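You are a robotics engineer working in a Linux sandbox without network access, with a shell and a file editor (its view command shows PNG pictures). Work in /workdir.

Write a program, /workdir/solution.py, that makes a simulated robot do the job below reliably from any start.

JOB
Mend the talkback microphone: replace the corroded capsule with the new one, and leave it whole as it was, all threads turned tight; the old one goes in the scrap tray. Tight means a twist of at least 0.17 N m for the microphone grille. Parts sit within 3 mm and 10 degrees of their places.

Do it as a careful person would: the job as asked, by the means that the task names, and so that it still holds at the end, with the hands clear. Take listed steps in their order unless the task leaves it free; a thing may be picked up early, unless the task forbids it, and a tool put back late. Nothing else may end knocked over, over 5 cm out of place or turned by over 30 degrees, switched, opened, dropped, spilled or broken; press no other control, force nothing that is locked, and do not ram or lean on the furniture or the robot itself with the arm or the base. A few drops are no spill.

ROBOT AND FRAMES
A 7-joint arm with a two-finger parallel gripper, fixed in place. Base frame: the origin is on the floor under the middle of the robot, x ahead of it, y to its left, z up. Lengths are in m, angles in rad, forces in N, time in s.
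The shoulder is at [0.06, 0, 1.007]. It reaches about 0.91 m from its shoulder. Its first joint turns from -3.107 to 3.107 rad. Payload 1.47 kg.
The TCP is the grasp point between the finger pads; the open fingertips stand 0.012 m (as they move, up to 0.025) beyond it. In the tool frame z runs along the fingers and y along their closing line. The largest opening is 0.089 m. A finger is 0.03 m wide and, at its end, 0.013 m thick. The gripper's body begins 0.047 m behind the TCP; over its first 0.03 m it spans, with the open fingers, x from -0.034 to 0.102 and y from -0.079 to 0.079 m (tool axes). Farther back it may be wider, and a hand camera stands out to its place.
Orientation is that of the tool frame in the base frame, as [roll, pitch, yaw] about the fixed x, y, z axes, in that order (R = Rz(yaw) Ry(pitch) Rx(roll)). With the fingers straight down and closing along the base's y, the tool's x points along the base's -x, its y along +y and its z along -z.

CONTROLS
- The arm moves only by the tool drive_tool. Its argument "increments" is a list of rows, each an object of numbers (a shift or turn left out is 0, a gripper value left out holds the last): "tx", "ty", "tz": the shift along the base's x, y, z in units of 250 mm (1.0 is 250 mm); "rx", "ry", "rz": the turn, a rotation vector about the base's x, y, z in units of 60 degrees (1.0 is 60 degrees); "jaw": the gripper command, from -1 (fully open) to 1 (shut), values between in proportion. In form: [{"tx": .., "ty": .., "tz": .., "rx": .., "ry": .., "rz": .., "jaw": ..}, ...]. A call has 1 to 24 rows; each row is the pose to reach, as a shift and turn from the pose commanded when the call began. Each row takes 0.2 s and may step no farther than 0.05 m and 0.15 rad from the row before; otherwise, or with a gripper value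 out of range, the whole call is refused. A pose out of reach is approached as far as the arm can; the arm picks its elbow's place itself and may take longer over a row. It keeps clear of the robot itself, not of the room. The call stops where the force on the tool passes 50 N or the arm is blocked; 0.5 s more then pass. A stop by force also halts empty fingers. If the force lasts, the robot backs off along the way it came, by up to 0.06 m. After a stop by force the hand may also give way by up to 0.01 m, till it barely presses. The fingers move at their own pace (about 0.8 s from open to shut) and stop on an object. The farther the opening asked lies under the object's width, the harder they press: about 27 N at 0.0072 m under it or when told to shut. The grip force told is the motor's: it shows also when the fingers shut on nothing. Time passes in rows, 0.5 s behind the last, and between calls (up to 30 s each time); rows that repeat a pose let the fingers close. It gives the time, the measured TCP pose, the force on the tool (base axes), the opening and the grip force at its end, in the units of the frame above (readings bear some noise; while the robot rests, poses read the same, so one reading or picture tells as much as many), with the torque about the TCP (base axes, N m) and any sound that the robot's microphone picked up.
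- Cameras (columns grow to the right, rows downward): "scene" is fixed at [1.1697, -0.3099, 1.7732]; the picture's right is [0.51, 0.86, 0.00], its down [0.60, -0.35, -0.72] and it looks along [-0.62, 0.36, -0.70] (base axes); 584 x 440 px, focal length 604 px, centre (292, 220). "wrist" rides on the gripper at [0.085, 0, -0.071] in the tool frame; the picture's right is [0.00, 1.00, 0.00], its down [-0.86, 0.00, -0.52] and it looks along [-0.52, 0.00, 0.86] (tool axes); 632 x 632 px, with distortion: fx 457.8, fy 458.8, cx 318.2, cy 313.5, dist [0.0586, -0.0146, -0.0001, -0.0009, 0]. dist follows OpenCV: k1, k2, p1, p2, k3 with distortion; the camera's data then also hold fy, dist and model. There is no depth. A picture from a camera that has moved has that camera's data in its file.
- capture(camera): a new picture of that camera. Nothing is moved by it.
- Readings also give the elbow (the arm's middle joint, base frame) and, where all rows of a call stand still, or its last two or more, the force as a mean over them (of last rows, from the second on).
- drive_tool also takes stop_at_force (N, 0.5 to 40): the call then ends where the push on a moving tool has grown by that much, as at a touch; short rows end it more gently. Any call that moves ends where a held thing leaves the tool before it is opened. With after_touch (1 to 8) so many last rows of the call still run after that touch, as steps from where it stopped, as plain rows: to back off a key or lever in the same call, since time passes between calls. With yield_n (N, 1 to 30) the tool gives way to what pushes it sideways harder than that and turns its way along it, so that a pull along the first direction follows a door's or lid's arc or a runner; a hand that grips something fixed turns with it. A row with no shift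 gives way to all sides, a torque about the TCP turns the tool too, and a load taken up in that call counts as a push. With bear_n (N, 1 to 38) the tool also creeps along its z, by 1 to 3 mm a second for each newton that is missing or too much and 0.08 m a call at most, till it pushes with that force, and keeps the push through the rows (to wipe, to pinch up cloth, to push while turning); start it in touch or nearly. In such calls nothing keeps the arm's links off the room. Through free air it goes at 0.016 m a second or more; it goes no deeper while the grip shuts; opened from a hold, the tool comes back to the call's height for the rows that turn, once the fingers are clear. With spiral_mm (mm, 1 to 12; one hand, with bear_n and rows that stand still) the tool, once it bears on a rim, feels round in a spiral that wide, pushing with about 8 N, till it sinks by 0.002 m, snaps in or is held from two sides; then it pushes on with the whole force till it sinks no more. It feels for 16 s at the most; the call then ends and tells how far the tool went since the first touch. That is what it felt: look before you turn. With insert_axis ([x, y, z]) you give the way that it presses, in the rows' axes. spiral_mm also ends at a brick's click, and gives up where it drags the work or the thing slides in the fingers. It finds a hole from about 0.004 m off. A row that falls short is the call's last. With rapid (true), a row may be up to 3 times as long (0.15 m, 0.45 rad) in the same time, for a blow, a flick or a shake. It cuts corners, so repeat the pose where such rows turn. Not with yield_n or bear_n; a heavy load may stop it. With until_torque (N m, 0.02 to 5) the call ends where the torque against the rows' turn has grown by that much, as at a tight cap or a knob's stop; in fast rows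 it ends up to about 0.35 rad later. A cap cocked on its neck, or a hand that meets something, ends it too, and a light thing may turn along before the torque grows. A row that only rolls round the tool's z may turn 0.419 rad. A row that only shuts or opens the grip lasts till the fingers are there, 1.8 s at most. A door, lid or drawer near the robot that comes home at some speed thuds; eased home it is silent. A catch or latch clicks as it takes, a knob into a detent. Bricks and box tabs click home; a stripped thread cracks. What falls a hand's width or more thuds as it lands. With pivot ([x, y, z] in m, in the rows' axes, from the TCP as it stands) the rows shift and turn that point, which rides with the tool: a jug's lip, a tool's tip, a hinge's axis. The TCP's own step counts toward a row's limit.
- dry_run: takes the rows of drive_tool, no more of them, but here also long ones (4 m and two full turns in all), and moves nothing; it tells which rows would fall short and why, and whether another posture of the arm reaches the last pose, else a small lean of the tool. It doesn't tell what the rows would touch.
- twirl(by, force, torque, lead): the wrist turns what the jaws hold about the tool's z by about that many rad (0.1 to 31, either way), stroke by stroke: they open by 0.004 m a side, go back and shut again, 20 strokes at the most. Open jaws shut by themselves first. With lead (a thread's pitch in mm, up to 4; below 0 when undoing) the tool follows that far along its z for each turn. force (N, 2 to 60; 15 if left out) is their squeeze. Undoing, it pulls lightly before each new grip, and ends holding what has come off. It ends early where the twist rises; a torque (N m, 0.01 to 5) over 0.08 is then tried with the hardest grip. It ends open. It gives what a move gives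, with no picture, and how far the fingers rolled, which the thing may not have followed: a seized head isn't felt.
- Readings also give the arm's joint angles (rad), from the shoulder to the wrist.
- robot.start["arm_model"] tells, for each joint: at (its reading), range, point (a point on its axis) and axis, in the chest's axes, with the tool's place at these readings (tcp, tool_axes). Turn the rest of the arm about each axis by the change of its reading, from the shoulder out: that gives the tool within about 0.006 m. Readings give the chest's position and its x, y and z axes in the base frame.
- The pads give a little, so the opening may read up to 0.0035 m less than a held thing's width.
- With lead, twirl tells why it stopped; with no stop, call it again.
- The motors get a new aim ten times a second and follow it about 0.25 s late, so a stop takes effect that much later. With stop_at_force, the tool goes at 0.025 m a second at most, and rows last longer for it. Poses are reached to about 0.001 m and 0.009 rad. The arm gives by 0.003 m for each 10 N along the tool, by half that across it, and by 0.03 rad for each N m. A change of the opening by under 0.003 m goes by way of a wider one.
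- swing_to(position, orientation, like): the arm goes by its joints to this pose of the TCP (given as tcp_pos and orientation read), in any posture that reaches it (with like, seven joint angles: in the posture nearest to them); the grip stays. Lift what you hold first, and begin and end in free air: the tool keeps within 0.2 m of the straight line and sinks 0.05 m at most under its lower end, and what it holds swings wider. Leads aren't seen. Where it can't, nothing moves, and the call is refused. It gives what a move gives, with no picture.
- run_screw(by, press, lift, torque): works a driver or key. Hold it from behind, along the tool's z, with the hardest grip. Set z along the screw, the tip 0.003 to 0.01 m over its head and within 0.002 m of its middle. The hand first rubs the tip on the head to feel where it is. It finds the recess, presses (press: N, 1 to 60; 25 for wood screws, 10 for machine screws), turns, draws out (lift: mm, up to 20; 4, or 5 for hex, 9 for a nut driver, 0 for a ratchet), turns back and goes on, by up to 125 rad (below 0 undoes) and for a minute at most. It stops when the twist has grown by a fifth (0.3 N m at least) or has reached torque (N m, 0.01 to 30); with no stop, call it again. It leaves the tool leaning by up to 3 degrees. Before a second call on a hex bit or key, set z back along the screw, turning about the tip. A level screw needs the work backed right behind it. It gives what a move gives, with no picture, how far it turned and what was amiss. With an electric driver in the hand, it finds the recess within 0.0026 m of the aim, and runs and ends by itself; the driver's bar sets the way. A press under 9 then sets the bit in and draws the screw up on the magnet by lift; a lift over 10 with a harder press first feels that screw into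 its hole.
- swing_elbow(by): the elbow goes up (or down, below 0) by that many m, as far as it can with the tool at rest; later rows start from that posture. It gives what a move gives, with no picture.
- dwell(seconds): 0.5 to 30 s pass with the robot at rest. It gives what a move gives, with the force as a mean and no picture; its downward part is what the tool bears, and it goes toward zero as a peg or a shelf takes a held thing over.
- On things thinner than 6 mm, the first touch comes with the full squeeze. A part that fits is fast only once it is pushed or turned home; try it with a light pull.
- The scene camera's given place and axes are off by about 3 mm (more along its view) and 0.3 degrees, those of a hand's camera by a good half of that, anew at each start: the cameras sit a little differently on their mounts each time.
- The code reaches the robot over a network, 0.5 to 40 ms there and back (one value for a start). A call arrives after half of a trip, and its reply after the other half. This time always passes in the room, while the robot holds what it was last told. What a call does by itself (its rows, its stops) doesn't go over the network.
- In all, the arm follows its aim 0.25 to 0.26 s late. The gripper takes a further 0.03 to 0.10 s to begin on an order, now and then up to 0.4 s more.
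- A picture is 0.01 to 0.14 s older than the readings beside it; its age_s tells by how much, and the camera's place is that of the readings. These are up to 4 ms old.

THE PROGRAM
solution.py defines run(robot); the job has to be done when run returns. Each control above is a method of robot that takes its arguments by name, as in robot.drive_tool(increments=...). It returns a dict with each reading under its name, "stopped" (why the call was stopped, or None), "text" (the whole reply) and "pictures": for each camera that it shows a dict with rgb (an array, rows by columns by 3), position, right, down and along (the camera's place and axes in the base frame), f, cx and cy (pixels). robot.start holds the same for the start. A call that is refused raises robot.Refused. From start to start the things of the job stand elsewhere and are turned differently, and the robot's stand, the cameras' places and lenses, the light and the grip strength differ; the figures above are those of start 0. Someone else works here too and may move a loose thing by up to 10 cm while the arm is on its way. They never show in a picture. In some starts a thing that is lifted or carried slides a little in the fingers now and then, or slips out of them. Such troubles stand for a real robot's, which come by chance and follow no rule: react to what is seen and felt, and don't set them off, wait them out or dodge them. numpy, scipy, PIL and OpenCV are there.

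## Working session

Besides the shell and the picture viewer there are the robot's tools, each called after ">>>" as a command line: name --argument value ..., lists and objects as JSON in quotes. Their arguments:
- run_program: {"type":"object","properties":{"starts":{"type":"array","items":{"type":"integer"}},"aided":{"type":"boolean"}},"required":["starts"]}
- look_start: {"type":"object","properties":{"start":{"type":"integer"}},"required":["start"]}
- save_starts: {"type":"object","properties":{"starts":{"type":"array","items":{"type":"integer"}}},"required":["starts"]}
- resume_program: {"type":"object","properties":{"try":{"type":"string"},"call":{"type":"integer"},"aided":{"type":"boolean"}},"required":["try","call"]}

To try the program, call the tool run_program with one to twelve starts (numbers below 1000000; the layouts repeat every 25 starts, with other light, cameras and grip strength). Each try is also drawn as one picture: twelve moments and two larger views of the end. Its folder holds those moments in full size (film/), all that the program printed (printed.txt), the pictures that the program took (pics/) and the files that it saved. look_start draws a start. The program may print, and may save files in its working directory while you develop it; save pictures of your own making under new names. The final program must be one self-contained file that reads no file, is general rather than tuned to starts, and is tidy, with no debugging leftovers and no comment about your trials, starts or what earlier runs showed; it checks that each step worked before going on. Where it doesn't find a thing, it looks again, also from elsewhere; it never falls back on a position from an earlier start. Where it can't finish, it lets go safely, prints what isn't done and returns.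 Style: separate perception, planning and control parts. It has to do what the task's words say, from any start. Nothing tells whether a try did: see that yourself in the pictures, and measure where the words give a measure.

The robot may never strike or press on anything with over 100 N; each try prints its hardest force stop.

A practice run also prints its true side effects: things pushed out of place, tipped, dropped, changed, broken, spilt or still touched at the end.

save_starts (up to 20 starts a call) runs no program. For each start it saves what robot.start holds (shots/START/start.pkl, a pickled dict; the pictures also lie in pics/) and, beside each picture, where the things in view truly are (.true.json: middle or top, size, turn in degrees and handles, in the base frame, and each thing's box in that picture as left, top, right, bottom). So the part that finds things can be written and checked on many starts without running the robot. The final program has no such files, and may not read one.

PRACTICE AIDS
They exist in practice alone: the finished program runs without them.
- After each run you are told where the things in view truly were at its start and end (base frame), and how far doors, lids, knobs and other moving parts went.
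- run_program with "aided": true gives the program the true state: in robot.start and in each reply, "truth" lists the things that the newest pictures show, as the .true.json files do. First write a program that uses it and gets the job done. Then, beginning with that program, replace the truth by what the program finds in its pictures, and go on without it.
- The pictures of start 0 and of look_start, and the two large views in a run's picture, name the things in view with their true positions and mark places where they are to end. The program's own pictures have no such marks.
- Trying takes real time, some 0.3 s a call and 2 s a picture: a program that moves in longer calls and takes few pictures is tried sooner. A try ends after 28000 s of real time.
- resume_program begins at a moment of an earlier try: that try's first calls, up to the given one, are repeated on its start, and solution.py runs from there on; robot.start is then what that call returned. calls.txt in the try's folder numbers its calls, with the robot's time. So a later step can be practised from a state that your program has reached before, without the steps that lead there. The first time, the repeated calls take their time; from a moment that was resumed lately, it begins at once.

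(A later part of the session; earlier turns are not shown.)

```bash
cd /workdir && cat src/j_control.py; cat dev/hook.py; cat dev/P.py
```

```text
# --------------------------------------------------------------------------
# Control
# --------------------------------------------------------------------------

class Trouble(Exception):
    """A step didn't work as it should."""


class Refusal(Trouble):
    """The robot would not make a move."""


class Stuck(Trouble):
    """The gripped part can't be lifted."""


class Dropped(Trouble):
    """The held part has left the fingers."""


def row(shift=(0, 0, 0), vector=(0, 0, 0)):
    values = [*(np.asarray(shift) / 0.25), *(np.asarray(vector) / (np.pi / 3))]
    return dict(zip(('tx', 'ty', 'tz', 'rx', 'ry', 'rz'), map(float, values)))


def rows_through(start, poses):
    """Rows for these poses; a turn that goes on past half a circle keeps its direction."""
    rows, last = [], np.zeros(3)
    for pose in poses:
        vector = Rotation.from_matrix(pose.axes @ start.axes.T).as_rotvec()
        if np.linalg.norm(vector - last) > np.pi:
            vector = vector - 2 * np.pi * unit(vector)
        rows.append(row(pose.origin - start.origin, vector))
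        last = vector
    return rows


class Arm:
    """Moves, grips and feels."""

    def __init__(self, robot):
        self.robot = robot
        self.reading = robot.start
        self.grip_width = None
        self.heard = ''

    @property
    def tool(self):
        return Pose(np.array(self.reading['tcp_pos'], float),
                    Rotation.from_euler('xyz', self.reading['orientation']).as_matrix())

    @property
    def opening(self):
        return self.reading['gripper_width']

    @property
    def roll(self):
        """The tool's roll, on that side of the last joint's stop where the joint really is."""
        by_joint = np.pi - self.reading['joint angles'][6]
        return by_joint + wrap(roll_of(self.tool) - by_joint)

    @property
    def twisted(self):
        """Whether the shoulder is on its way into the flipped posture, where its first joint runs out."""
        return abs(self.reading['joint angles'][2]) > 1.3

    def call(self, control, **arguments):
        """Run a control; returns why it stopped early, if it did."""
        try:
            self.reading = getattr(self.robot, control)(**arguments)
        except self.robot.Refused as refusal:
            raise Refusal(f'a move was refused: {refusal}')
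        self.heard += ' ' + str(self.reading.get('heard', ''))
        stopped = self.reading['stopped']
        if self.grip_width and (self.opening < self.grip_width - 0.004 or 'left the tool' in (stopped or '')):
            self.grip_width = None
            raise Dropped('the part slipped out of the fingers')
        return stopped

    def drive(self, rows, **options):
        return self.call('drive_tool', increments=rows, **options)

    def swing(self, goal):
        """Go by the joints to a pose in free air, in the plain posture; returns why the arm stopped, if it did."""
        return self.call('swing_to', position=goal.origin.tolist(), like=plain_posture(goal),
                         orientation=Rotation.from_matrix(goal.axes).as_euler('xyz').tolist())

    def can_follow(self, poses):
        """Whether the joints allow this way."""
        rows = rows_through(self.tool, poses)[::-(len(poses) // 24 + 1)][::-1]
        try:
            return 'fall short' not in self.robot.dry_run(increments=rows)['text']
        except self.robot.Refused:
            return True

    def follow(self, poses, **options):
        """Go through these poses; returns why the arm stopped on the way, if it did."""
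        start = self.tool
        for first in range(0, len(poses), 22):
            leg = poses[first:first + 22]
            stopped = self.drive(rows_through(start, leg), **options)
            if stopped:
                return stopped
            start = leg[-1]
        return None

    def settle(self, goal, point=np.zeros(3), within=0.0006):
        """Work the tool to the goal till `point` (in the tool's frame) is sideways within that of its place."""
        for _ in range(10):
            tool = self.tool
            miss = goal(point) - tool(point)
            vector = Rotation.from_matrix(goal.axes @ tool.axes.T).as_rotvec()
            if np.hypot(*miss[:2]) < within and abs(miss[2]) < 0.0012 and np.linalg.norm(vector) < 0.012:
                return
            if np.linalg.norm(miss) > 0.003 or np.linalg.norm(vector) > 0.03:
                stopped = self.follow(glide(tool, goal, 0, 0.01))
            else:
                stopped = self.drive([row(0.6 * (goal.origin - tool.origin), 0.6 * vector)])
            if stopped:
                raise Trouble(f'the arm was stopped: {stopped}')
        if np.linalg.norm(goal(point) - self.tool(point)) > 0.004:
            raise Trouble('the arm does not get to its place')

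    def feel(self, shift, force, step):
        """Shift the tool till it meets this force; tells whether it did."""
        count = max(1, int(np.ceil(np.linalg.norm(shift) / step)))
        tool = self.tool
        return bool(self.follow([tool.shifted(shift * k / count) for k in range(1, count + 1)], stop_at_force=force))

    def open_to(self, width):
        self.grip_width = None
        self.drive([{'jaw': float(np.clip(1 - 2 * width / FULL_OPENING, -1, 1))}])

    def shut(self):
        """Shut the fingers; returns the opening at which they stop."""
        self.drive([{'jaw': 1.0}])
        return self.opening

    def shut_on(self, width):
        return width - 0.006 < self.shut() < width + 0.004

    def wait_still(self):
        for _ in range(6):
            before = self.tool
            self.call('dwell', seconds=0.5)
            probe = [0.085, 0, 0.1]
            if np.linalg.norm(self.tool(probe) - before(probe)) < 0.0003:
                return

    def wrench(self, count=4):
        """The mean force and torque on the resting tool."""
        samples = []
        for _ in range(count):
            self.call('dwell', seconds=0.5)
            samples.append([self.reading['force'], self.reading['wrist_torque']])
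        return np.mean(samples, 0)

    def twist(self, angle, press, step, **options):
        """Turn about the vertical (positive: anticlockwise from above), pressing down with that force."""
        if press:
            options['bear_n'] = press
        count = int(np.ceil(abs(angle) / step))
        for first in range(0, count, 24):
            stopped = self.drive([row(vector=angle * k / count * UP) for k in range(1, min(24, count - first) + 1)],
                                 **options)
            if stopped:
                return stopped
        return None

    def press(self, force, **options):
        return self.drive([row()] * 3, bear_n=force, **options)


class Eyes:
    """Takes pictures.  The wrist camera's place is reckoned from the tool's, so that both agree."""

    def __init__(self, robot, arm):
        self.robot, self.arm = robot, arm
        self.mount = arm.tool.inverse()(robot.start['pictures']['wrist']['position'])
        self.calibration = Calibration()

    def scene(self):
        return View(self.robot.capture(camera='scene')['pictures']['scene'])

    def wrist(self):
        self.arm.wait_still()
        picture = self.robot.capture(camera='wrist')['pictures']['wrist']
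        return View(dict(picture, position=self.arm.tool(self.mount)), self.calibration.error)



class Hand:
    """Takes the tool about the room, and parts from place to place."""

    def __init__(self, robot, world):
        self.arm = Arm(robot)
        self.eyes = Eyes(robot, self.arm)
        self.world = world
        self.part = self.held = None

    @property
    def cargo(self):
        return self.part and self.held(self.part.solid.skin())

    def bar(self, goal, reason):
        """Keep later plans away from a pose that the arm can't get to."""
        self.world.barred.append(goal)
        return Trouble(reason)

    def go(self, goal):
        """Get to the goal, by the joints where both ends of the way are in free air."""
        arm = self.arm
        if arm.twisted:
            high = plan_overview(arm.tool.origin)
            self.travel(Pose(high.origin, arm.tool.axes))
            self.swing(high)
        if min(arm.tool.origin[2], goal.origin[2]) < OVERVIEW_HEIGHT - 0.06 or not self.swing(goal):
            self.travel(goal)

    def swing(self, goal):
        """Whether the arm got there by its joints."""
        try:
            return not self.arm.swing(goal)
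        except Refusal:
            return False

    def travel(self, goal):
        """Take a clear route to the goal; the way down is felt."""
        arm = self.arm
        routes = plan_routes(arm.tool, arm.roll, goal, self.world.room(), arm.opening, self.cargo,
                             0.02 if self.part else 0.03)
        route = next((route for route in routes if arm.can_follow(route[0] + route[1])), None)
        if not route:
            raise self.bar(goal, 'there is no clear way')
        stopped = arm.follow(route[0]) or arm.follow(route[1], stop_at_force=8)
        if stopped:
            raise self.bar(goal, f'the arm was stopped: {stopped}')

    def look(self, point, distance, headings=HEADINGS):
        """A wrist picture of the point, taken from `distance` before the fingers."""
        goal = plan_look(point, distance, self.world.room(), self.arm.opening, self.arm.tool, headings)
        if goal is None:
            raise Trouble('there is no place to look from')
        self.go(goal)
        return self.eyes.wrist()

    def reach_down(self, grasp):
        """Lower the open fingers round a part."""
        arm = self.arm
        arm.settle(Pose(at_height(grasp.origin, arm.tool.origin[2]), grasp.axes), within=0.002)
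        if arm.feel(grasp.origin - arm.tool.origin, 6, 0.005):
            raise self.bar(grasp, 'the fingers met something')
        arm.settle(grasp)

    def close_on(self, part):
        """Grip the part that stands between the fingers."""
        if not self.arm.shut_on(part.solid.width):
            raise Trouble(f'the fingers missed the {part.name}')
        self.take_over(part)

    def take_over(self, part):
        """From now on the gripped part goes with the tool, squared up between the pads."""
        seen = self.arm.tool.inverse() * part.pose
        waist = seen(part.solid.waist * UP)
        square = seen.turned(np.cross(seen.axis, unit(seen.axis * [1, 0, 1])), waist)
        self.part, self.held = part, square.shifted([0, -waist[1], 0])
        self.arm.grip_width = self.arm.opening
        part.pose = None

    def lift(self, height):
        """Raise the tool straight up, feeling for anything that holds it back."""
        if self.arm.feel(height * UP, 9, 0.005):
            raise Trouble('something holds the hand back')

    def let_go(self, gap=0.018):
        """Open the fingers round the held part, which stays where it is."""
        part, pose = self.part, self.arm.tool * self.held
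        self.arm.open_to(part.solid.width + gap)
        part.pose, part.last_seen = pose, pose.origin
        self.part = self.held = None

    def set_down(self, goal):
        """Lower the held part till it stands, let go and rise."""
        arm = self.arm
        self.go(goal.shifted(0.025 * UP))
        arm.settle(goal.shifted(0.015 * UP), within=0.001)
        if not arm.feel(-0.025 * UP, 3, 0.002):
            raise self.bar(goal, 'there is nothing to stand the part on')
        self.let_go()
        self.lift(0.05)

    def lose(self):
        """Give up a part that has slipped; if the fingertips have caught it, lower it till it stands."""
        arm = self.arm
        self.part.last_seen = arm.tool.origin
        self.part = self.held = None
        if arm.shut() > 0.01:
            arm.feel((BENCH + 0.03 - arm.tool.origin[2]) * UP, 3, 0.003)

    def back_off(self):
        """After trouble: let go of what is fixed, and rise clear."""
        arm = self.arm
        if not self.part and arm.opening < 0.07:
            arm.open_to(arm.opening + 0.015)
        rise = np.clip(BENCH + 0.19 - arm.tool.origin[2], 0, 0.06)
        if rise > 0.002:
            arm.feel(rise * UP, 12, 0.005)


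class Scout:
    """Takes the camera to things, and writes what it finds into the world."""

    def __init__(self, hand, world):
        self.hand, self.eyes, self.world = hand, hand.eyes, world
        self.lookalikes = []

    def overview(self, point):
        self.hand.go(plan_overview(point))
        return self.eyes.wrist()

    def pictures(self, looks):
        """The pictures of those looks that the arm can take."""
        for look in looks:
            try:
                yield look()
            except Dropped:
                raise
            except Trouble:
                self.hand.back_off()

    def outlooks(self, near):
        """Pictures of the bench round a point: from short of it, from all sides, then to its left and right."""
        sides = [partial(self.hand.look, at_height(near, BENCH), 0.26, [outward(near) + np.pi * k / 4])
                 for k in (3, 5, 7, 1)]
        wider = [partial(self.overview, SHOULDER + turn(0.5 * k * UP) @ (near - SHOULDER)) for k in (1, -1, 2)]
        return self.pictures([partial(self.overview, near)] + sides + wider)

    def base_in(self, view, near):
        found = [foot for foot, score in find_bases(view, near, 0.4) if score > 0.52 and within_reach(foot)
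                 and all(flat_distance(foot, other) > 0.03 for other in self.lookalikes)]
        return found[0] if found else None

    def find_microphone(self):
        """The microphone's foot: sought where the scene camera shows a base or a tray, then all round."""
        scene = self.eyes.scene()
        guesses = [foot for foot, score in find_bases(scene, SHOULDER, 0.85) if score > 0.25]
        guesses += [tray.origin for tray, _ in find_trays(scene, SHOULDER, 0.85)[:2]]
        guesses += [SHOULDER + 0.55 * level(0.45 * k) for k in (0, 1, -1, 2, -2, 3, -3, 4, -4)]
        for guess in filter(within_reach, guesses):
            view = self.overview(guess)
            foot = self.base_in(view, guess)
            if foot is not None and flat_distance(foot, guess) > 0.04:
                view = self.overview(foot)
                foot = self.base_in(view, foot)
            if foot is not None:
                return foot, view
        raise Trouble('the microphone is nowhere to be seen')

    def survey(self):
        """Find the microphone and what stands round it."""
        world, arm = self.world, self.hand.arm
        world.foot, view = self.find_microphone()
        for part in (world.grille, world.old):
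            part.pose = Pose.along(at_height(world.foot, part.home))
        world.new.last_seen = world.foot
        bench = BenchMap(view, world.foot, finger_mask(view, arm.tool, arm.opening))
        for view in itertools.islice(itertools.chain([view], self.outlooks(world.foot)), 6):
            world.card = world.card or find_card(view, world.foot)
            world.tray = world.tray or self.tray_in(view, world.foot)
            if world.block is None:
                found = [pose for pose, score in find_part(view, world.new, world.foot, 0.35) if score > SURE]
                world.block = found[0](CAPSULE.waist * UP) if found else None
            if world.card and world.tray and world.block is not None:
                break
        if world.block is not None:
            world.new.pose = Pose.along(at_height(world.block, BLOCK_FOOT))
        self.calibrate()
        world.bench = bench

    def calibrate(self):
        """Measure the microphone's base from two opposite sides, which shows how the camera sits."""
        sightings = []
        for roll in (np.pi + ROLL_MARGIN + 0.02, ROLL_MARGIN + 0.02):
            view = self.over_microphone(outward(self.world.foot) + roll + np.array([0, 0.2, 0.4]))
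            sightings.append((view, measure_base(view, self.world.foot)))
        if any(point is None for _, point in sightings) or flat_distance(sightings[0][1], sightings[1][1]) > 0.012:
            raise Trouble('the microphone does not stand still')
        self.world.move_microphone(self.eyes.calibration.learn(sightings, BASE_TOP, 0.0004))
        view.correct(self.eyes.calibration.error)
        if not self.on_microphone(view, self.world.grille):
            self.lookalikes.append(self.world.foot)
            raise Trouble('what looked like the microphone has no grille')

    def sight_microphone(self, view):
        """Measure the microphone in this picture; if it has been moved, find it anew and say no."""
        world = self.world
        top = measure_base(view, world.foot)
        if top is not None:
            world.move_microphone(view.on_level(view.project(top), BASE_TOP))
            return True
        for view in self.outlooks(world.foot):
            foot = self.base_in(view, world.foot)
            if foot is not None and flat_distance(foot, world.foot) < 0.2:
                world.move_microphone(foot)
                return False
        raise Trouble('the microphone is nowhere to be seen')

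    def over_microphone(self, headings=HEADINGS):
        """A close picture of the microphone, which is measured in it."""
        for _ in range(3):
            view = self.hand.look(at_height(self.world.foot, GRILLE_TOP), 0.035, headings)
            if self.sight_microphone(view):
                return view
        raise Trouble('the microphone does not show clearly')

    def on_microphone(self, view, part):
        """Whether the picture shows the part on top of the microphone; if so, its pose is noted."""
        pose, score = fit_mounted(view, part, self.world.foot)
        rivals = [fit_mounted(view, other, self.world.foot)[1] for other in self.world.parts
                  if other is not part and self.world.mounted(other) and other.solid is part.solid]
        if score < 0.85 or rivals:
            return False
        part.pose = pose
        return True

    def sight_socket(self, view):
        socket = measure_socket(view, self.world.foot)
        if socket:
            self.world.socket = Pose(view.on_level(view.project(socket.origin), SOCKET_TOP), socket.axes)
        return socket

    def measure_socket(self):
        """Measure the empty socket from two sides."""
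        sightings, first = [], self.hand.arm.roll
        for roll in (first, first + np.pi * (1 if first < np.pi else -1)):
            view = self.over_microphone(outward(self.world.foot) + roll + np.array([0, 0.3, -0.3, 0.6, -0.6]))
            socket = self.sight_socket(view)
            if socket:
                sightings.append((view, socket.origin))
        if not sightings:
            raise Trouble('the socket does not show')
        if len(sightings) == 2 and flat_distance(sightings[0][1], sightings[1][1]) < 0.006:
            self.world.socket.origin = self.eyes.calibration.learn(sightings, SOCKET_TOP, 0.001)

    @staticmethod
    def tray_in(view, near):
        found = [tray for tray, misfit in find_trays(view, near, 0.35) if misfit < 0.025]
        return found[0] if found else None

    def find_tray(self):
        """Look at the tray from above, wherever it stands now."""
        world = self.world
        for _ in range(3):
            near = world.tray.origin if world.tray else world.foot
            close = [self.hand.look(near, 0.19)] if world.tray else []
            trays = (self.tray_in(view, near) for view in itertools.chain(close, self.outlooks(near)))
            world.tray = next(filter(None, trays), None)
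            if not world.tray:
                break
            if flat_distance(world.tray.origin, near) < 0.03:
                return
        raise Trouble('the scrap tray is nowhere to be seen')

    def measure_new(self):
        """Measure the standing new capsule, going round it till its red dots show."""
        part = self.world.new
        rolls = sorted((0.6, 2 * np.pi - 0.6), key=lambda roll: abs(roll - self.hand.arm.roll))
        rolls += [2.1, np.pi, 4.2] if rolls[1] < np.pi else [4.2, np.pi, 2.1]
        sides = outward(part.waist) + np.array(rolls)[:, None] + [0, -0.1, 0.1, -0.25, 0.25]
        misses = 0
        for view in self.pictures([partial(self.hand.look, part.waist, 0.055, side) for side in sides]):
            pose, dotted = measure_capsule(view, part.pose, upright=True) or (None, False)
            part.pose = pose or part.pose
            if dotted:
                return
            misses += pose is None
            if misses > 1:
                break
        part.last_seen, part.pose = part.waist, None
        raise Trouble('the new capsule does not show clearly')

    def confirm(self, part):
        """Check in a picture from here that the part is where it was, and measure it again."""
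        view, world, before = self.eyes.wrist(), self.world, part.pose
        part.last_seen = part.waist
        if world.mounted(part):
            if not self.sight_microphone(view):
                raise Trouble('the microphone has been moved')
        if part is world.new and before.tilt < 0.2:
            part.pose = (measure_capsule(view, before, upright=True) or [None])[0]
        elif world.mounted(part):
            part.pose = part.pose if self.on_microphone(view, part) else None
        else:
            part.pose = fit_again(view, part)
        if not part.pose or np.linalg.norm(part.waist - part.last_seen) > 0.018:
            raise Trouble(f'the {part.name} is not where it was')

    def inspect(self, part, near):
        """Whether close pictures from two sides show the part near this point; if so, its pose is noted."""
        point = at_height(near, BENCH + 0.02)
        views = [self.hand.look(point, 0.1)]
        first = heading_of(self.hand.arm.tool)
        views.append(self.hand.look(point, 0.1, [h for h in HEADINGS if 1.0 < abs(wrap(h - first)) < 2.2]))
        found = find_part(views[1], part, near, 0.08)
        pose, score = fit_resting(views, part, found[0][0](part.solid.waist * UP) if found else near)
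        if score < 1.0:
            return False
        part.pose = pose
        if part is self.world.new:
            standing = Pose.along(at_height(part.waist, BENCH))
            faces = filter(None, (measure_capsule(view, standing) for view in views))
            part.pose = next((face for face, _ in faces if face.tilt < 0.3), pose)
        return True

    def search(self, part):
        """Find a part whose place isn't known."""
        world, dismissed = self.world, []
        self.hand.arm.open_to(FULL_OPENING)
        if flat_distance(part.last_seen, world.foot) < 0.06 and self.on_microphone(self.over_microphone(), part):
            return
        for view in self.outlooks(part.last_seen):
            for pose, score in find_part(view, part, part.last_seen, 0.45):
                near = pose(part.solid.waist * UP)
                if score < 0.9 or any(flat_distance(near, other) < 0.02 for other in dismissed):
                    continue
                dismissed.append(near)
                if flat_distance(near, SHOULDER) < 0.88 and self.inspect(part, near):
                    return
        raise Trouble(f'the {part.name} is nowhere to be seen')


# ---- DEV HOOK ----
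import time as _t, pickle as _pk, traceback as _tb
_LOG = open('trace.txt', 'w', buffering=1); _REC = []; _S = dict(truth={}, job=None)
_NAME = {'grille': 'microphone grille', 'new capsule': 'new capsule', 'corroded capsule': 'corroded capsule'}
np.set_printoptions(precision=1, suppress=True, linewidth=200)
def _log(*a): print(*a, file=_LOG)
def _mid(part, p): return p((.0302 if part.solid is GRILLE else .0205) * UP)
def _err(part, p):
    t = _S['truth'].get(_NAME[part.name])
    if p is None: return 'None'
    s = 'at %s tilt %.1f' % (np.round(p.origin * 1000), np.degrees(p.tilt))
    if t: s += ' err %s tilt* %s dyaw %.0f' % (1000 * (_mid(part, p) - t['centre']), t.get('tilt'), np.degrees(wrap(bearing(p.axes[:, 0]) - np.radians(t['yaw'] - 90))))
    return s
class _Spy:
    def __init__(s, r): s.r = r; s.start = r.start; s.Refused = r.Refused
    def __getattr__(s, n):
        def f(**kw):
            out = getattr(s.r, n)(**kw)
            if n == 'capture':
                a = _S['job'].arm; _S['truth'] = {t['name']: t for t in out.get('truth') or []}
                _REC.append(dict(label=_S.get('step'), cam=kw['camera'], pos=a.tool.origin, ori=a.reading['orientation'], width=a.opening, truth=out.get('truth'), error=_S['job'].hand.eyes.calibration.error))
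                _pk.dump(_REC, open('log.pkl', 'wb')); _log('   pic', len(_REC) + 1)
            elif n == 'dry_run':
                if 'fall short' in out['text']: _log('   dry', out['text'][:300])
            elif n != 'dwell' or out.get('heard') or out['stopped']:
                tool = Pose(np.array(out['tcp_pos']), Rotation.from_euler('xyz', out['orientation']).as_matrix())
                _log('   %.0f' % out['time'], n, len(kw.get('increments', [])), {k: v for k, v in kw.items() if k != 'increments'} or '', np.round(tool.origin * 1000, 1), 'roll %.2f lean %.2f' % (roll_of(tool), lean_of(tool)), 'F', out['force'], 'Tz', out['wrist_torque'][2], 'w', out['gripper_width'], np.array(out['joint angles'][:6]) if len(kw.get('increments', [])) > 3 else '', out.get('heard') or '', (out['stopped'] or '')[:75])
            return out
        return f
def _wrap(cls, name, after=None, top=False):
    f = getattr(cls, name)
    def g(self, *a, **k):
        _log(('== ' if top else ' > ') + name, *[x.name for x in a if isinstance(x, Part)])
        if top: _S['step'] = name; _S.setdefault('steps', []).append(name)
        try: r = f(self, *a, **k)
        except Trouble as e:
            _log(' ! ', name, e); raise
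        if after: _log(' < ' + name, after(self, r, *a))
        return r
    g.__name__ = name; setattr(cls, name, g)
for _n in ('survey', 'take_off', 'scrap', 'plug_in', 'put_on', 'screw_tight', 'stand_up'): _wrap(Job, _n, top=True)
_wrap(Scout, 'search', lambda s, r, p: _err(p, p.pose), top=True)
_wrap(Scout, 'confirm', lambda s, r, p: _err(p, p.pose))
_wrap(Scout, 'inspect', lambda s, r, p, n: _err(p, p.pose))
_wrap(Scout, 'measure_new', lambda s, r: _err(s.world.new, s.world.new.pose))
def _foot(s, r, *a):
    t = _S['truth'].get('talkback microphone'); w = s.world
    return '%s %s' % (np.round(w.foot[:2] * 1000, 1), '' if not t else 'err %s' % (1000 * (w.foot - t['centre'])[:2])) + (' sock %s %.1f' % (1000 * (w.socket.origin - w.foot)[:2], np.degrees(bearing(w.socket.axes[:, 0]))) if w.socket else '') + ' cal %s' % (1000 * s.eyes.calibration.error)
for _n in ('sight_microphone', 'calibrate', 'measure_socket', 'sight_socket'): _wrap(Scout, _n, _foot)
_wrap(Job, 'measure_held', lambda s, r, v: 'held %s %s ' % (1000 * s.hand.held.origin, 100 * s.hand.held.axis) + _err(s.hand.part, s.arm.tool * s.hand.held))
_wrap(Job, 'nip_up', lambda s, r: _S.__setitem__('turned', round(s.turned_in, 1)))
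_wrench = Arm.wrench
def _w(s, *a):
    r = _wrench(s, *a); _log('   wrench', r[0], '%.3f' % r[1][2]); _S['T'] = r[1][2]; return r
Arm.wrench = _w
#EXTRA
def run(robot):
    t0 = _t.process_time(); spy = _Spy(robot); job = _S['job'] = Job(spy)
    try: job.run()
    except Exception: print(_tb.format_exc()[-900:])
    print(' '.join(s[:5] for s in _S['steps']), 'T %.2f' % _S.get('T', 0), 'turned', _S.get('turned'), 'sim %.0f cpu %.0f pics %d' % (job.arm.reading['time'], _t.process_time() - t0, len(_REC)))
import sys,glob; sys.path.insert(0,'dev')
from data import *
exec(open('src/a_head.py').read())
for f in sorted(glob.glob('src/[b-i]_*.py')): exec(compile(open(f).read(),f,'exec'))
np.set_printoptions(precision=2,suppress=True,linewidth=200)
PG=Part('grille',GRILLE,grille_edges,mesh_map,GRILLE_FOOT); PN=Part('new',CAPSULE,new_capsule_edges,blue_map,CAPSULE_FOOT); PO=Part('old',CAPSULE,old_capsule_edges,brown_map,CAPSULE_FOOT)
NAME={'grille':'microphone grille','new':'new capsule','old':'corroded capsule'}
def mid(part,p): return p((.0302 if part is PG else .0205)*UP)
def tview(r): return View(r['pic'],r.get('error',np.zeros(6)) if r['cam']=='wrist' else np.zeros(6))
def ttool(r): return Pose(np.array(r['pos']),Rotation.from_euler('xyz',r['ori']).as_matrix())
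def gam(x): return (255*(np.clip(x,0,255)/255.)**0.6).astype(np.uint8)
def draw(v,part,pose,im=None,col=(0,255,0)):
    im=gam(v.rgb) if im is None else im
    for q in v.project(pose(part.edges(v,pose).points)): cv2.circle(im,tuple(np.round(q).astype(int)),1,col,-1)
    return im
```

```bash
cd /workdir && cat src/b_view.py src/c_edges.py src/d_marks.py
```

```text
# --------------------------------------------------------------------------
# Perception
# --------------------------------------------------------------------------

class View:
    """A picture with its camera.  `error` corrects the camera's stated place and axes."""

    def __init__(self, picture, error=np.zeros(6)):
        self.rgb = np.asarray(picture['rgb'], np.float32)
        self.stated_origin = np.array(picture['position'], float)
        self.stated_axes = Rotation.from_matrix(
            np.array([picture['right'], picture['down'], picture['along']], float)).as_matrix()
        self.focal = np.array([picture['f'], picture.get('fy', picture['f'])], float)
        self.centre = np.array([picture['cx'], picture['cy']], float)
        self.dist = np.array(picture.get('dist', np.zeros(5)), float)
        self.shade = np.log(self.rgb.mean(2) + 12)
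        self.correct(error)

    def correct(self, error):
        self.origin = self.stated_origin + error[:3] @ self.stated_axes
        self.axes = Rotation.from_rotvec(error[3:]).as_matrix().T @ self.stated_axes

    @cached_property
    def slope(self):
        return np.dstack(np.gradient(blur(self.shade, 1.2))[::-1])

    @cached_property
    def hues(self):
        """Log ratios of red to green and of green to blue."""
        red, green, blue = np.moveaxis(blur(self.rgb, 0.7) + 10, 2, 0)
        return np.log(red / green), np.log(green / blue)

    def pixels_for(self, length, point):
        """How large this length shows at that point."""
        return self.focal[0] * length / np.linalg.norm(point - self.origin)

    def project(self, points):
        """Pixels of points in the base frame; far outside for points behind the camera."""
        q = (np.asarray(points) - self.origin) @ self.axes.T
        depth = np.maximum(q[..., 2], 1e-3)
        x, y = np.clip(q[..., 0] / depth, -1.5, 1.5), np.clip(q[..., 1] / depth, -1.5, 1.5)
        k1, k2, p1, p2, k3 = self.dist
        r2 = x * x + y * y
        scale = 1 + r2 * (k1 + r2 * (k2 + r2 * k3))
        bent = np.stack([x * scale + 2 * p1 * x * y + p2 * (r2 + 2 * x * x),
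                         y * scale + p1 * (r2 + 2 * y * y) + 2 * p2 * x * y], -1)
        return bent * self.focal + self.centre

    def rays(self, pixels):
        bent = (np.asarray(pixels, float) - self.centre) / self.focal
        flat = cv2.undistortPoints(bent.reshape(-1, 1, 2), np.eye(3), self.dist).reshape(bent.shape)
        return unit(np.concatenate([flat, np.ones_like(flat[..., :1])], -1) @ self.axes)

    def on_level(self, pixels, z):
        """Where the rays through these pixels meet the horizontal plane at z."""
        rays = self.rays(pixels)
        return self.origin + rays * ((z - self.origin[2]) / np.minimum(rays[..., 2:], -1e-3))

    def holds(self, pixels, margin=2):
        size = np.array(self.shade.shape[::-1])
        return ((pixels >= margin) & (pixels < size - 1 - margin)).all(-1)

    def sample(self, image, pixels):
        """Values of a picture-sized array at these pixels."""
        pixels = np.asarray(pixels, np.float32)
        flat = pixels.reshape(-1, 2)
        rows = -(-len(flat) // 1024)
        table = np.zeros((rows * 1024, 2), np.float32)
        table[:len(flat)] = flat
        values = cv2.remap(image, table.reshape(rows, 1024, 2), None, cv2.INTER_LINEAR,
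                           borderMode=cv2.BORDER_REPLICATE)
        return values.reshape(rows * 1024, -1)[:len(flat)].reshape(pixels.shape[:-1] + image.shape[2:])


class Plan:
    """A square of a horizontal plane, ruled into cells, as one view shows it."""

    def __init__(self, view, centre, half, cell):
        self.view, self.cell = view, cell
        steps = np.arange(-round(half / cell), round(half / cell) + 1) * cell
        self.corner = np.asarray(centre, float) + [steps[0], steps[0], 0]
        xs, ys = np.meshgrid(steps, steps)
        self.points = np.asarray(centre, float) + np.stack([xs, ys, np.zeros_like(xs)], -1)
        self.pixels = view.project(self.points)
        self.seen = view.holds(self.pixels)

    def of(self, image):
        return self.view.sample(image, self.pixels)

    def point(self, column, row):
        return self.corner + [column * self.cell, row * self.cell, 0]


def blur(image, sigma):
    return cv2.GaussianBlur(np.asarray(image, np.float32), (0, 0), sigma)


def ramp(value, low, high):
    return np.clip((value - low) / (high - low), 0, 1).astype(np.float32)


def peaks(score, spacing, count):
    """(column, row, value) of the best local maxima."""
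    rows, columns = np.nonzero(score == ndimage.maximum_filter(score, spacing))
    order = np.argsort(-score[rows, columns])[:count]
    return [(columns[i], rows[i], float(score[rows[i], columns[i]])) for i in order]


RIDGE = 2


@dataclass
class Edges:
    """Points on a part's edges, with the outward direction of each in the picture.

    `sign` is 1 where the outside is the brighter side, -1 where it is the
    darker, 0 where it may be either, and RIDGE for a thin bright line.
    """
    points: np.ndarray
    normals: np.ndarray
    sign: np.ndarray

    @staticmethod
    def join(parts):
        return Edges(*(np.concatenate([getattr(p, name) for p in parts])
                       for name in ('points', 'normals', 'sign')))

    def only(self, keep):
        return Edges(self.points[keep], self.normals[keep], self.sign[keep])


def circle_edges(view, pose, centre, radius, sign, count):
    """Edges of a circle that lies square to the part's axis."""
    angles = np.arange(count) * 2 * np.pi / count
    points = centre + radius * level(angles)
    pixels = view.project(pose(points))
    tangents = np.roll(pixels, -1, 0) - np.roll(pixels, 1, 0)
    normals = unit(tangents[:, ::-1] * [1, -1] + 1e-9)
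    normals *= np.sign(((pixels - pixels.mean(0)) * normals).sum(1, keepdims=True))
    return Edges(points, normals, np.full(count, sign))


def edge_response(view, pixels, edges, offsets, width):
    """How strong an edge lies at each offset along each normal."""
    tangents = edges.normals[:, ::-1] * [1, -1]
    across = np.concatenate([offsets + k for k in (-3, -1, 0, 1, 3)])
    spots = (pixels[:, None, None] + across[:, None, None] * edges.normals[:, None, None]
             + np.arange(-width, width + 1)[:, None] * tangents[:, None, None])
    far_in, inner, middle, outer, far_out = np.split(view.sample(view.rgb, spots).mean(2), 5, 1)
    light = middle.mean((1, 2), keepdims=True) + 25
    step, ridge = (outer - inner) / light, np.minimum(middle - far_in, middle - far_out) / light
    sign = edges.sign[:, None]
    return np.select([sign == 0, sign == RIDGE], [np.sqrt((step ** 2).mean(2)), np.maximum(ridge.mean(2), 0)],
                     np.maximum(step.mean(2) * sign, 0))


def match_edges(view, pose, edges, reach, width):
    """The picture's edges next to the model's: (edges, pixels, weights)."""
    pixels = view.project(pose(edges.points))
    inside = view.holds(pixels, reach + 2)
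    edges, pixels = edges.only(inside), pixels[inside]
    if not len(pixels):
        return edges, pixels, np.zeros(0)
    offsets = np.arange(-reach - 0.5, reach + 0.75, 0.5)
    response = edge_response(view, pixels, edges, offsets, width)
    middle = response[:, 1:-1]
    is_peak = (middle >= response[:, :-2]) & (middle > response[:, 2:])
    liking = middle * is_peak * np.exp(-0.5 * (offsets[1:-1] / reach) ** 2)
    rows, best = np.arange(len(pixels)), liking.argmax(1) + 1
    before, top, after = (response[rows, best + k] for k in (-1, 0, 1))
    fine = np.clip((after - before) / np.maximum(2 * (2 * top - before - after), 1e-6), -1, 1)
    found = pixels + (offsets[best] + 0.5 * fine)[:, None] * edges.normals
    return edges, found, (liking.max(1) > 0) * top ** 2 / (top ** 2 + 0.05 ** 2)


def fit_edges(pose, views, model, freedom, reaches, width=1, frame=np.eye(3), pivot=np.zeros(3), swell=1.0):
    """Move a part till its edges lie on the pictures' edges.

    `freedom` tells how far it may be expected to shift along and turn about
    the axes of `frame` (0: not at all), `swell` by how many pixels blur may
    push all edges in or out.  Returns the pose and the share of the model's
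    edges that the pictures bear out.
    """
    start, freedom = pose, np.asarray(freedom, float)
    free = freedom > 0

    def moved(amounts):
        step = np.zeros(6)
        step[free] = amounts[1:] * freedom[free]
        return start.turned(frame @ step[3:], start(pivot)).shifted(frame @ step[:3])

    def misses(amounts, matches):
        trial = moved(amounts)
        return np.concatenate([((view.project(trial(edges.points)) - found) * edges.normals).sum(1)
                               for view, (edges, found, _) in zip(views, matches)]) + swell * amounts[0]

    amounts, support = np.zeros(free.sum() + 1), 0.0
    for reach in reaches:
        matches = [match_edges(view, pose, model(view, pose), reach, width) for view in views]
        weights = np.concatenate([match[2] for match in matches])
        if len(weights) < 10:
            return pose, 0.0
        miss = misses(amounts, matches)
        slope = np.stack([(misses(amounts + 1e-3 * e, matches) - miss) / 1e-3
                          for e in np.eye(len(amounts))], 1)
        step = np.zeros_like(amounts)
        for tolerance in np.geomspace(reach, max(0.7, reach / 4), 6):
            trust = weights / (1 + ((miss + slope @ step) / tolerance) ** 2) ** 2
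            step = -np.linalg.solve(slope.T @ (slope * trust[:, None]) + np.eye(len(step)),
                                    slope.T @ (miss * trust) + amounts)
        amounts = amounts + step
        pose = moved(amounts)
        support = float(np.mean(weights * (np.abs(miss + slope @ step) < 1.0)))
    return pose, support


def redness(view):
    red, green, blue = np.moveaxis(view.rgb + 10, 2, 0)
    return np.clip(np.log(red / np.maximum(green, blue)) - 0.3, 0, 0.7) / 0.7


def base_edges(view, pose):
    """The rim of the microphone's base, less what its own wall and body blur or hide."""
    edges = circle_edges(view, pose, (BASE_TOP - BENCH) * UP, BASE_RADIUS, 0, 180)
    sight = view.origin - pose(edges.points)
    facing = (unit(edges.points * [1, 1, 0]) @ pose.axes.T * sight).sum(1) / sight[:, 2]
    toward = unit((view.origin - pose.origin) * [1, 1, 0])
    behind = edges.points @ pose.axes.T @ toward < -0.85 * BASE_RADIUS
    return edges.only(~behind & ((facing < 0.02) | (facing > 0.3)))


def measure_base(view, guess):
    """The middle of the top of the microphone's base, its distance judged by its size; or None."""
    pose, support = fit_edges(Pose.along(at_height(guess, BENCH)), [view], base_edges,
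                              [0.01, 0.01, 0.005, 0, 0, 0], (12, 8, 5, 3, 2, 2), width=3, swell=0)
    return pose((BASE_TOP - BENCH) * UP) if support > 0.4 else None


def socket_edges(view, pose):
    holes = [circle_edges(view, pose, hole, SOCKET_HOLE_RADIUS, 1, 20) for hole in SOCKET_HOLES]
    return Edges.join(holes + [circle_edges(view, pose, SOCKET_DOT, DOT_RADIUS, 0, 20),
                               circle_edges(view, pose, 0 * UP, NECK_RADIUS, 0, 48)])


def measure_socket(view, guess):
    """The socket's face, its x toward the red dot, or None where it doesn't show."""
    centre = at_height(guess, SOCKET_TOP)
    size = view.pixels_for(SOCKET_HOLE_RADIUS, centre)
    dark = blur(view.shade, 2 * size) - blur(view.shade, size / 2)
    steps = np.arange(-0.008, 0.0081, 0.0005)
    xs, ys, marks = np.meshgrid(steps, steps, np.radians(np.arange(0, 360, 3)))
    centres = centre + np.stack([xs, ys, np.zeros_like(xs)], -1)

    def value(image, spot):
        return view.sample(image, view.project(centres + spot[0] * level(marks) + spot[1] * level(marks + np.pi / 2)))

    holes = np.min([value(dark, hole) for hole in SOCKET_HOLES], 0)
    dot = value(blur(redness(view), size / 2), SOCKET_DOT)
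    score = np.maximum(holes, 0) * dot
    best = np.unravel_index(score.argmax(), score.shape)
    if score[best] < 0.02:
        return None
    pose, support = fit_edges(Pose.along(centres[best], UP, marks[best]), [view], socket_edges,
                              [0.002, 0.002, 0.002, 0, 0, 0.2], (3, 2, 2))
    return pose if support > 0.5 else None


def face_edges(view, pose):
    top = CAPSULE_LENGTH * UP
    holes = [circle_edges(view, pose, top + FACE_RING * level(k * np.pi / 4), FACE_HOLE_RADIUS, 1, 16)
             for k in range(8)]
    return Edges.join(holes)


def hole_rings(image):
    """Sets of eight dark spots of like size that lie in one bright patch of this image."""
    for threshold in np.geomspace(0.05, 0.9, 14) * image.max():
        contours, tree = cv2.findContours((image > threshold).astype(np.uint8), cv2.RETR_CCOMP, cv2.CHAIN_APPROX_NONE)
        if tree is None:
            continue
        parents = tree[0, :, 3]
        for parent in np.nonzero(np.bincount(parents[parents >= 0]) >= 8)[0]:
            spots = sorted((cv2.moments(contours[i]) for i in np.nonzero(parents == parent)[0]), key=lambda m: -m['m00'])
            for first in range(min(3, len(spots) - 7)):
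                holes = spots[first:first + 8]
                if holes[-1]['m00'] > max(4, 0.25 * holes[0]['m00']):
                    yield np.array([[m['m10'], m['m01']] for m in holes]) / [[m['m00']] for m in holes]


def find_face_holes(view, near):
    """Pixels of the eight holes in the new capsule's face, in turn, or None.  The face is yellow, in glare white."""
    reach = view.pixels_for(0.05, near)
    left, top = corner = np.maximum(view.project(near) - reach, 0).astype(int)
    patch = view.rgb[top:top + int(2 * reach), left:left + int(2 * reach)]
    if min(patch.shape[:2]) < 20:
        return None
    red, green, blue = np.moveaxis(blur(patch, 0.7), 2, 0)
    octagon = level(np.arange(8) * np.pi / 4)[:, :2]
    best, least = None, 0.06
    for pixels in itertools.chain(hole_rings((red + green) / 2 - blue), hole_rings(red)):
        spokes = pixels - pixels.mean(0)
        order = np.argsort(-np.arctan2(spokes[:, 1], spokes[:, 0]))
        mapping = np.linalg.lstsq(octagon, spokes[order], rcond=None)[0]
        misfit = np.sqrt(((octagon @ mapping - spokes[order]) ** 2).sum() / (spokes ** 2).sum())
        if misfit < least and 0.7 < np.linalg.norm(mapping, 2) / view.pixels_for(FACE_RING, near) < 1.5:
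            best, least = pixels[order] + corner, misfit
    return best


def dots_showing(view, pose):
    """How red the picture is where the capsule's dots would be; 0 for dots that face away."""
    points = np.array([[radius, 0, z] for z, radius in CAPSULE_DOTS])
    facing = unit(view.origin - pose(points)) @ pose.axes[:, 0] > 0.1
    size = view.pixels_for(DOT_RADIUS, pose.origin)
    red = ndimage.maximum_filter(blur(redness(view), 1.0), int(2 * size) + 1)
    return float((view.sample(red, view.project(pose(points))) * facing).sum())


def measure_capsule(view, like, upright=False):
    """The new capsule from its face: (pose, whether a red dot fixed its turn), or None.

    `like` is roughly its pose; `upright` says that it is known to stand.
    """
    pixels = find_face_holes(view, like(CAPSULE_LENGTH * UP))
    if pixels is None:
        return None
    rays = view.rays(pixels) @ view.axes.T
    ring = FACE_RING * level(np.arange(8) * np.pi / 4)
    _, turns, shifts, _ = cv2.solvePnPGeneric(ring, rays[:, :2] / rays[:, 2:], np.eye(3), None,
                                              flags=cv2.SOLVEPNP_IPPE)
    camera = Pose(view.origin, view.axes.T)
    face = max((camera * Pose(shift.ravel(), turn(vector.ravel())) for vector, shift in zip(turns, shifts)),
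               key=lambda pose: pose.axis @ like.axis)
    if upright:
        face = Pose.along(face.origin, UP, bearing(face.axes[:, 0]))
    lean = 0 if upright else 0.2
    pose, support = fit_edges(face.shifted(-CAPSULE_LENGTH * face.axis), [view], face_edges,
                              [0.01, 0.01, 0.01, lean, lean, 0.2], (3, 2, 2),
                              frame=face.axes, pivot=CAPSULE_LENGTH * UP)
    if support < 0.6:
        return None
    options = [pose.turned(pose.axis * k * np.pi / 4, pose.origin) for k in range(8)]
    scores = np.array([dots_showing(view, option) for option in options])
    if scores.max() > 0.3 and scores.max() > 2 * np.sort(scores)[-2]:
        return options[scores.argmax()], True
    return max(options, key=lambda option: option.axes[:, 0] @ like.axes[:, 0]), False
```

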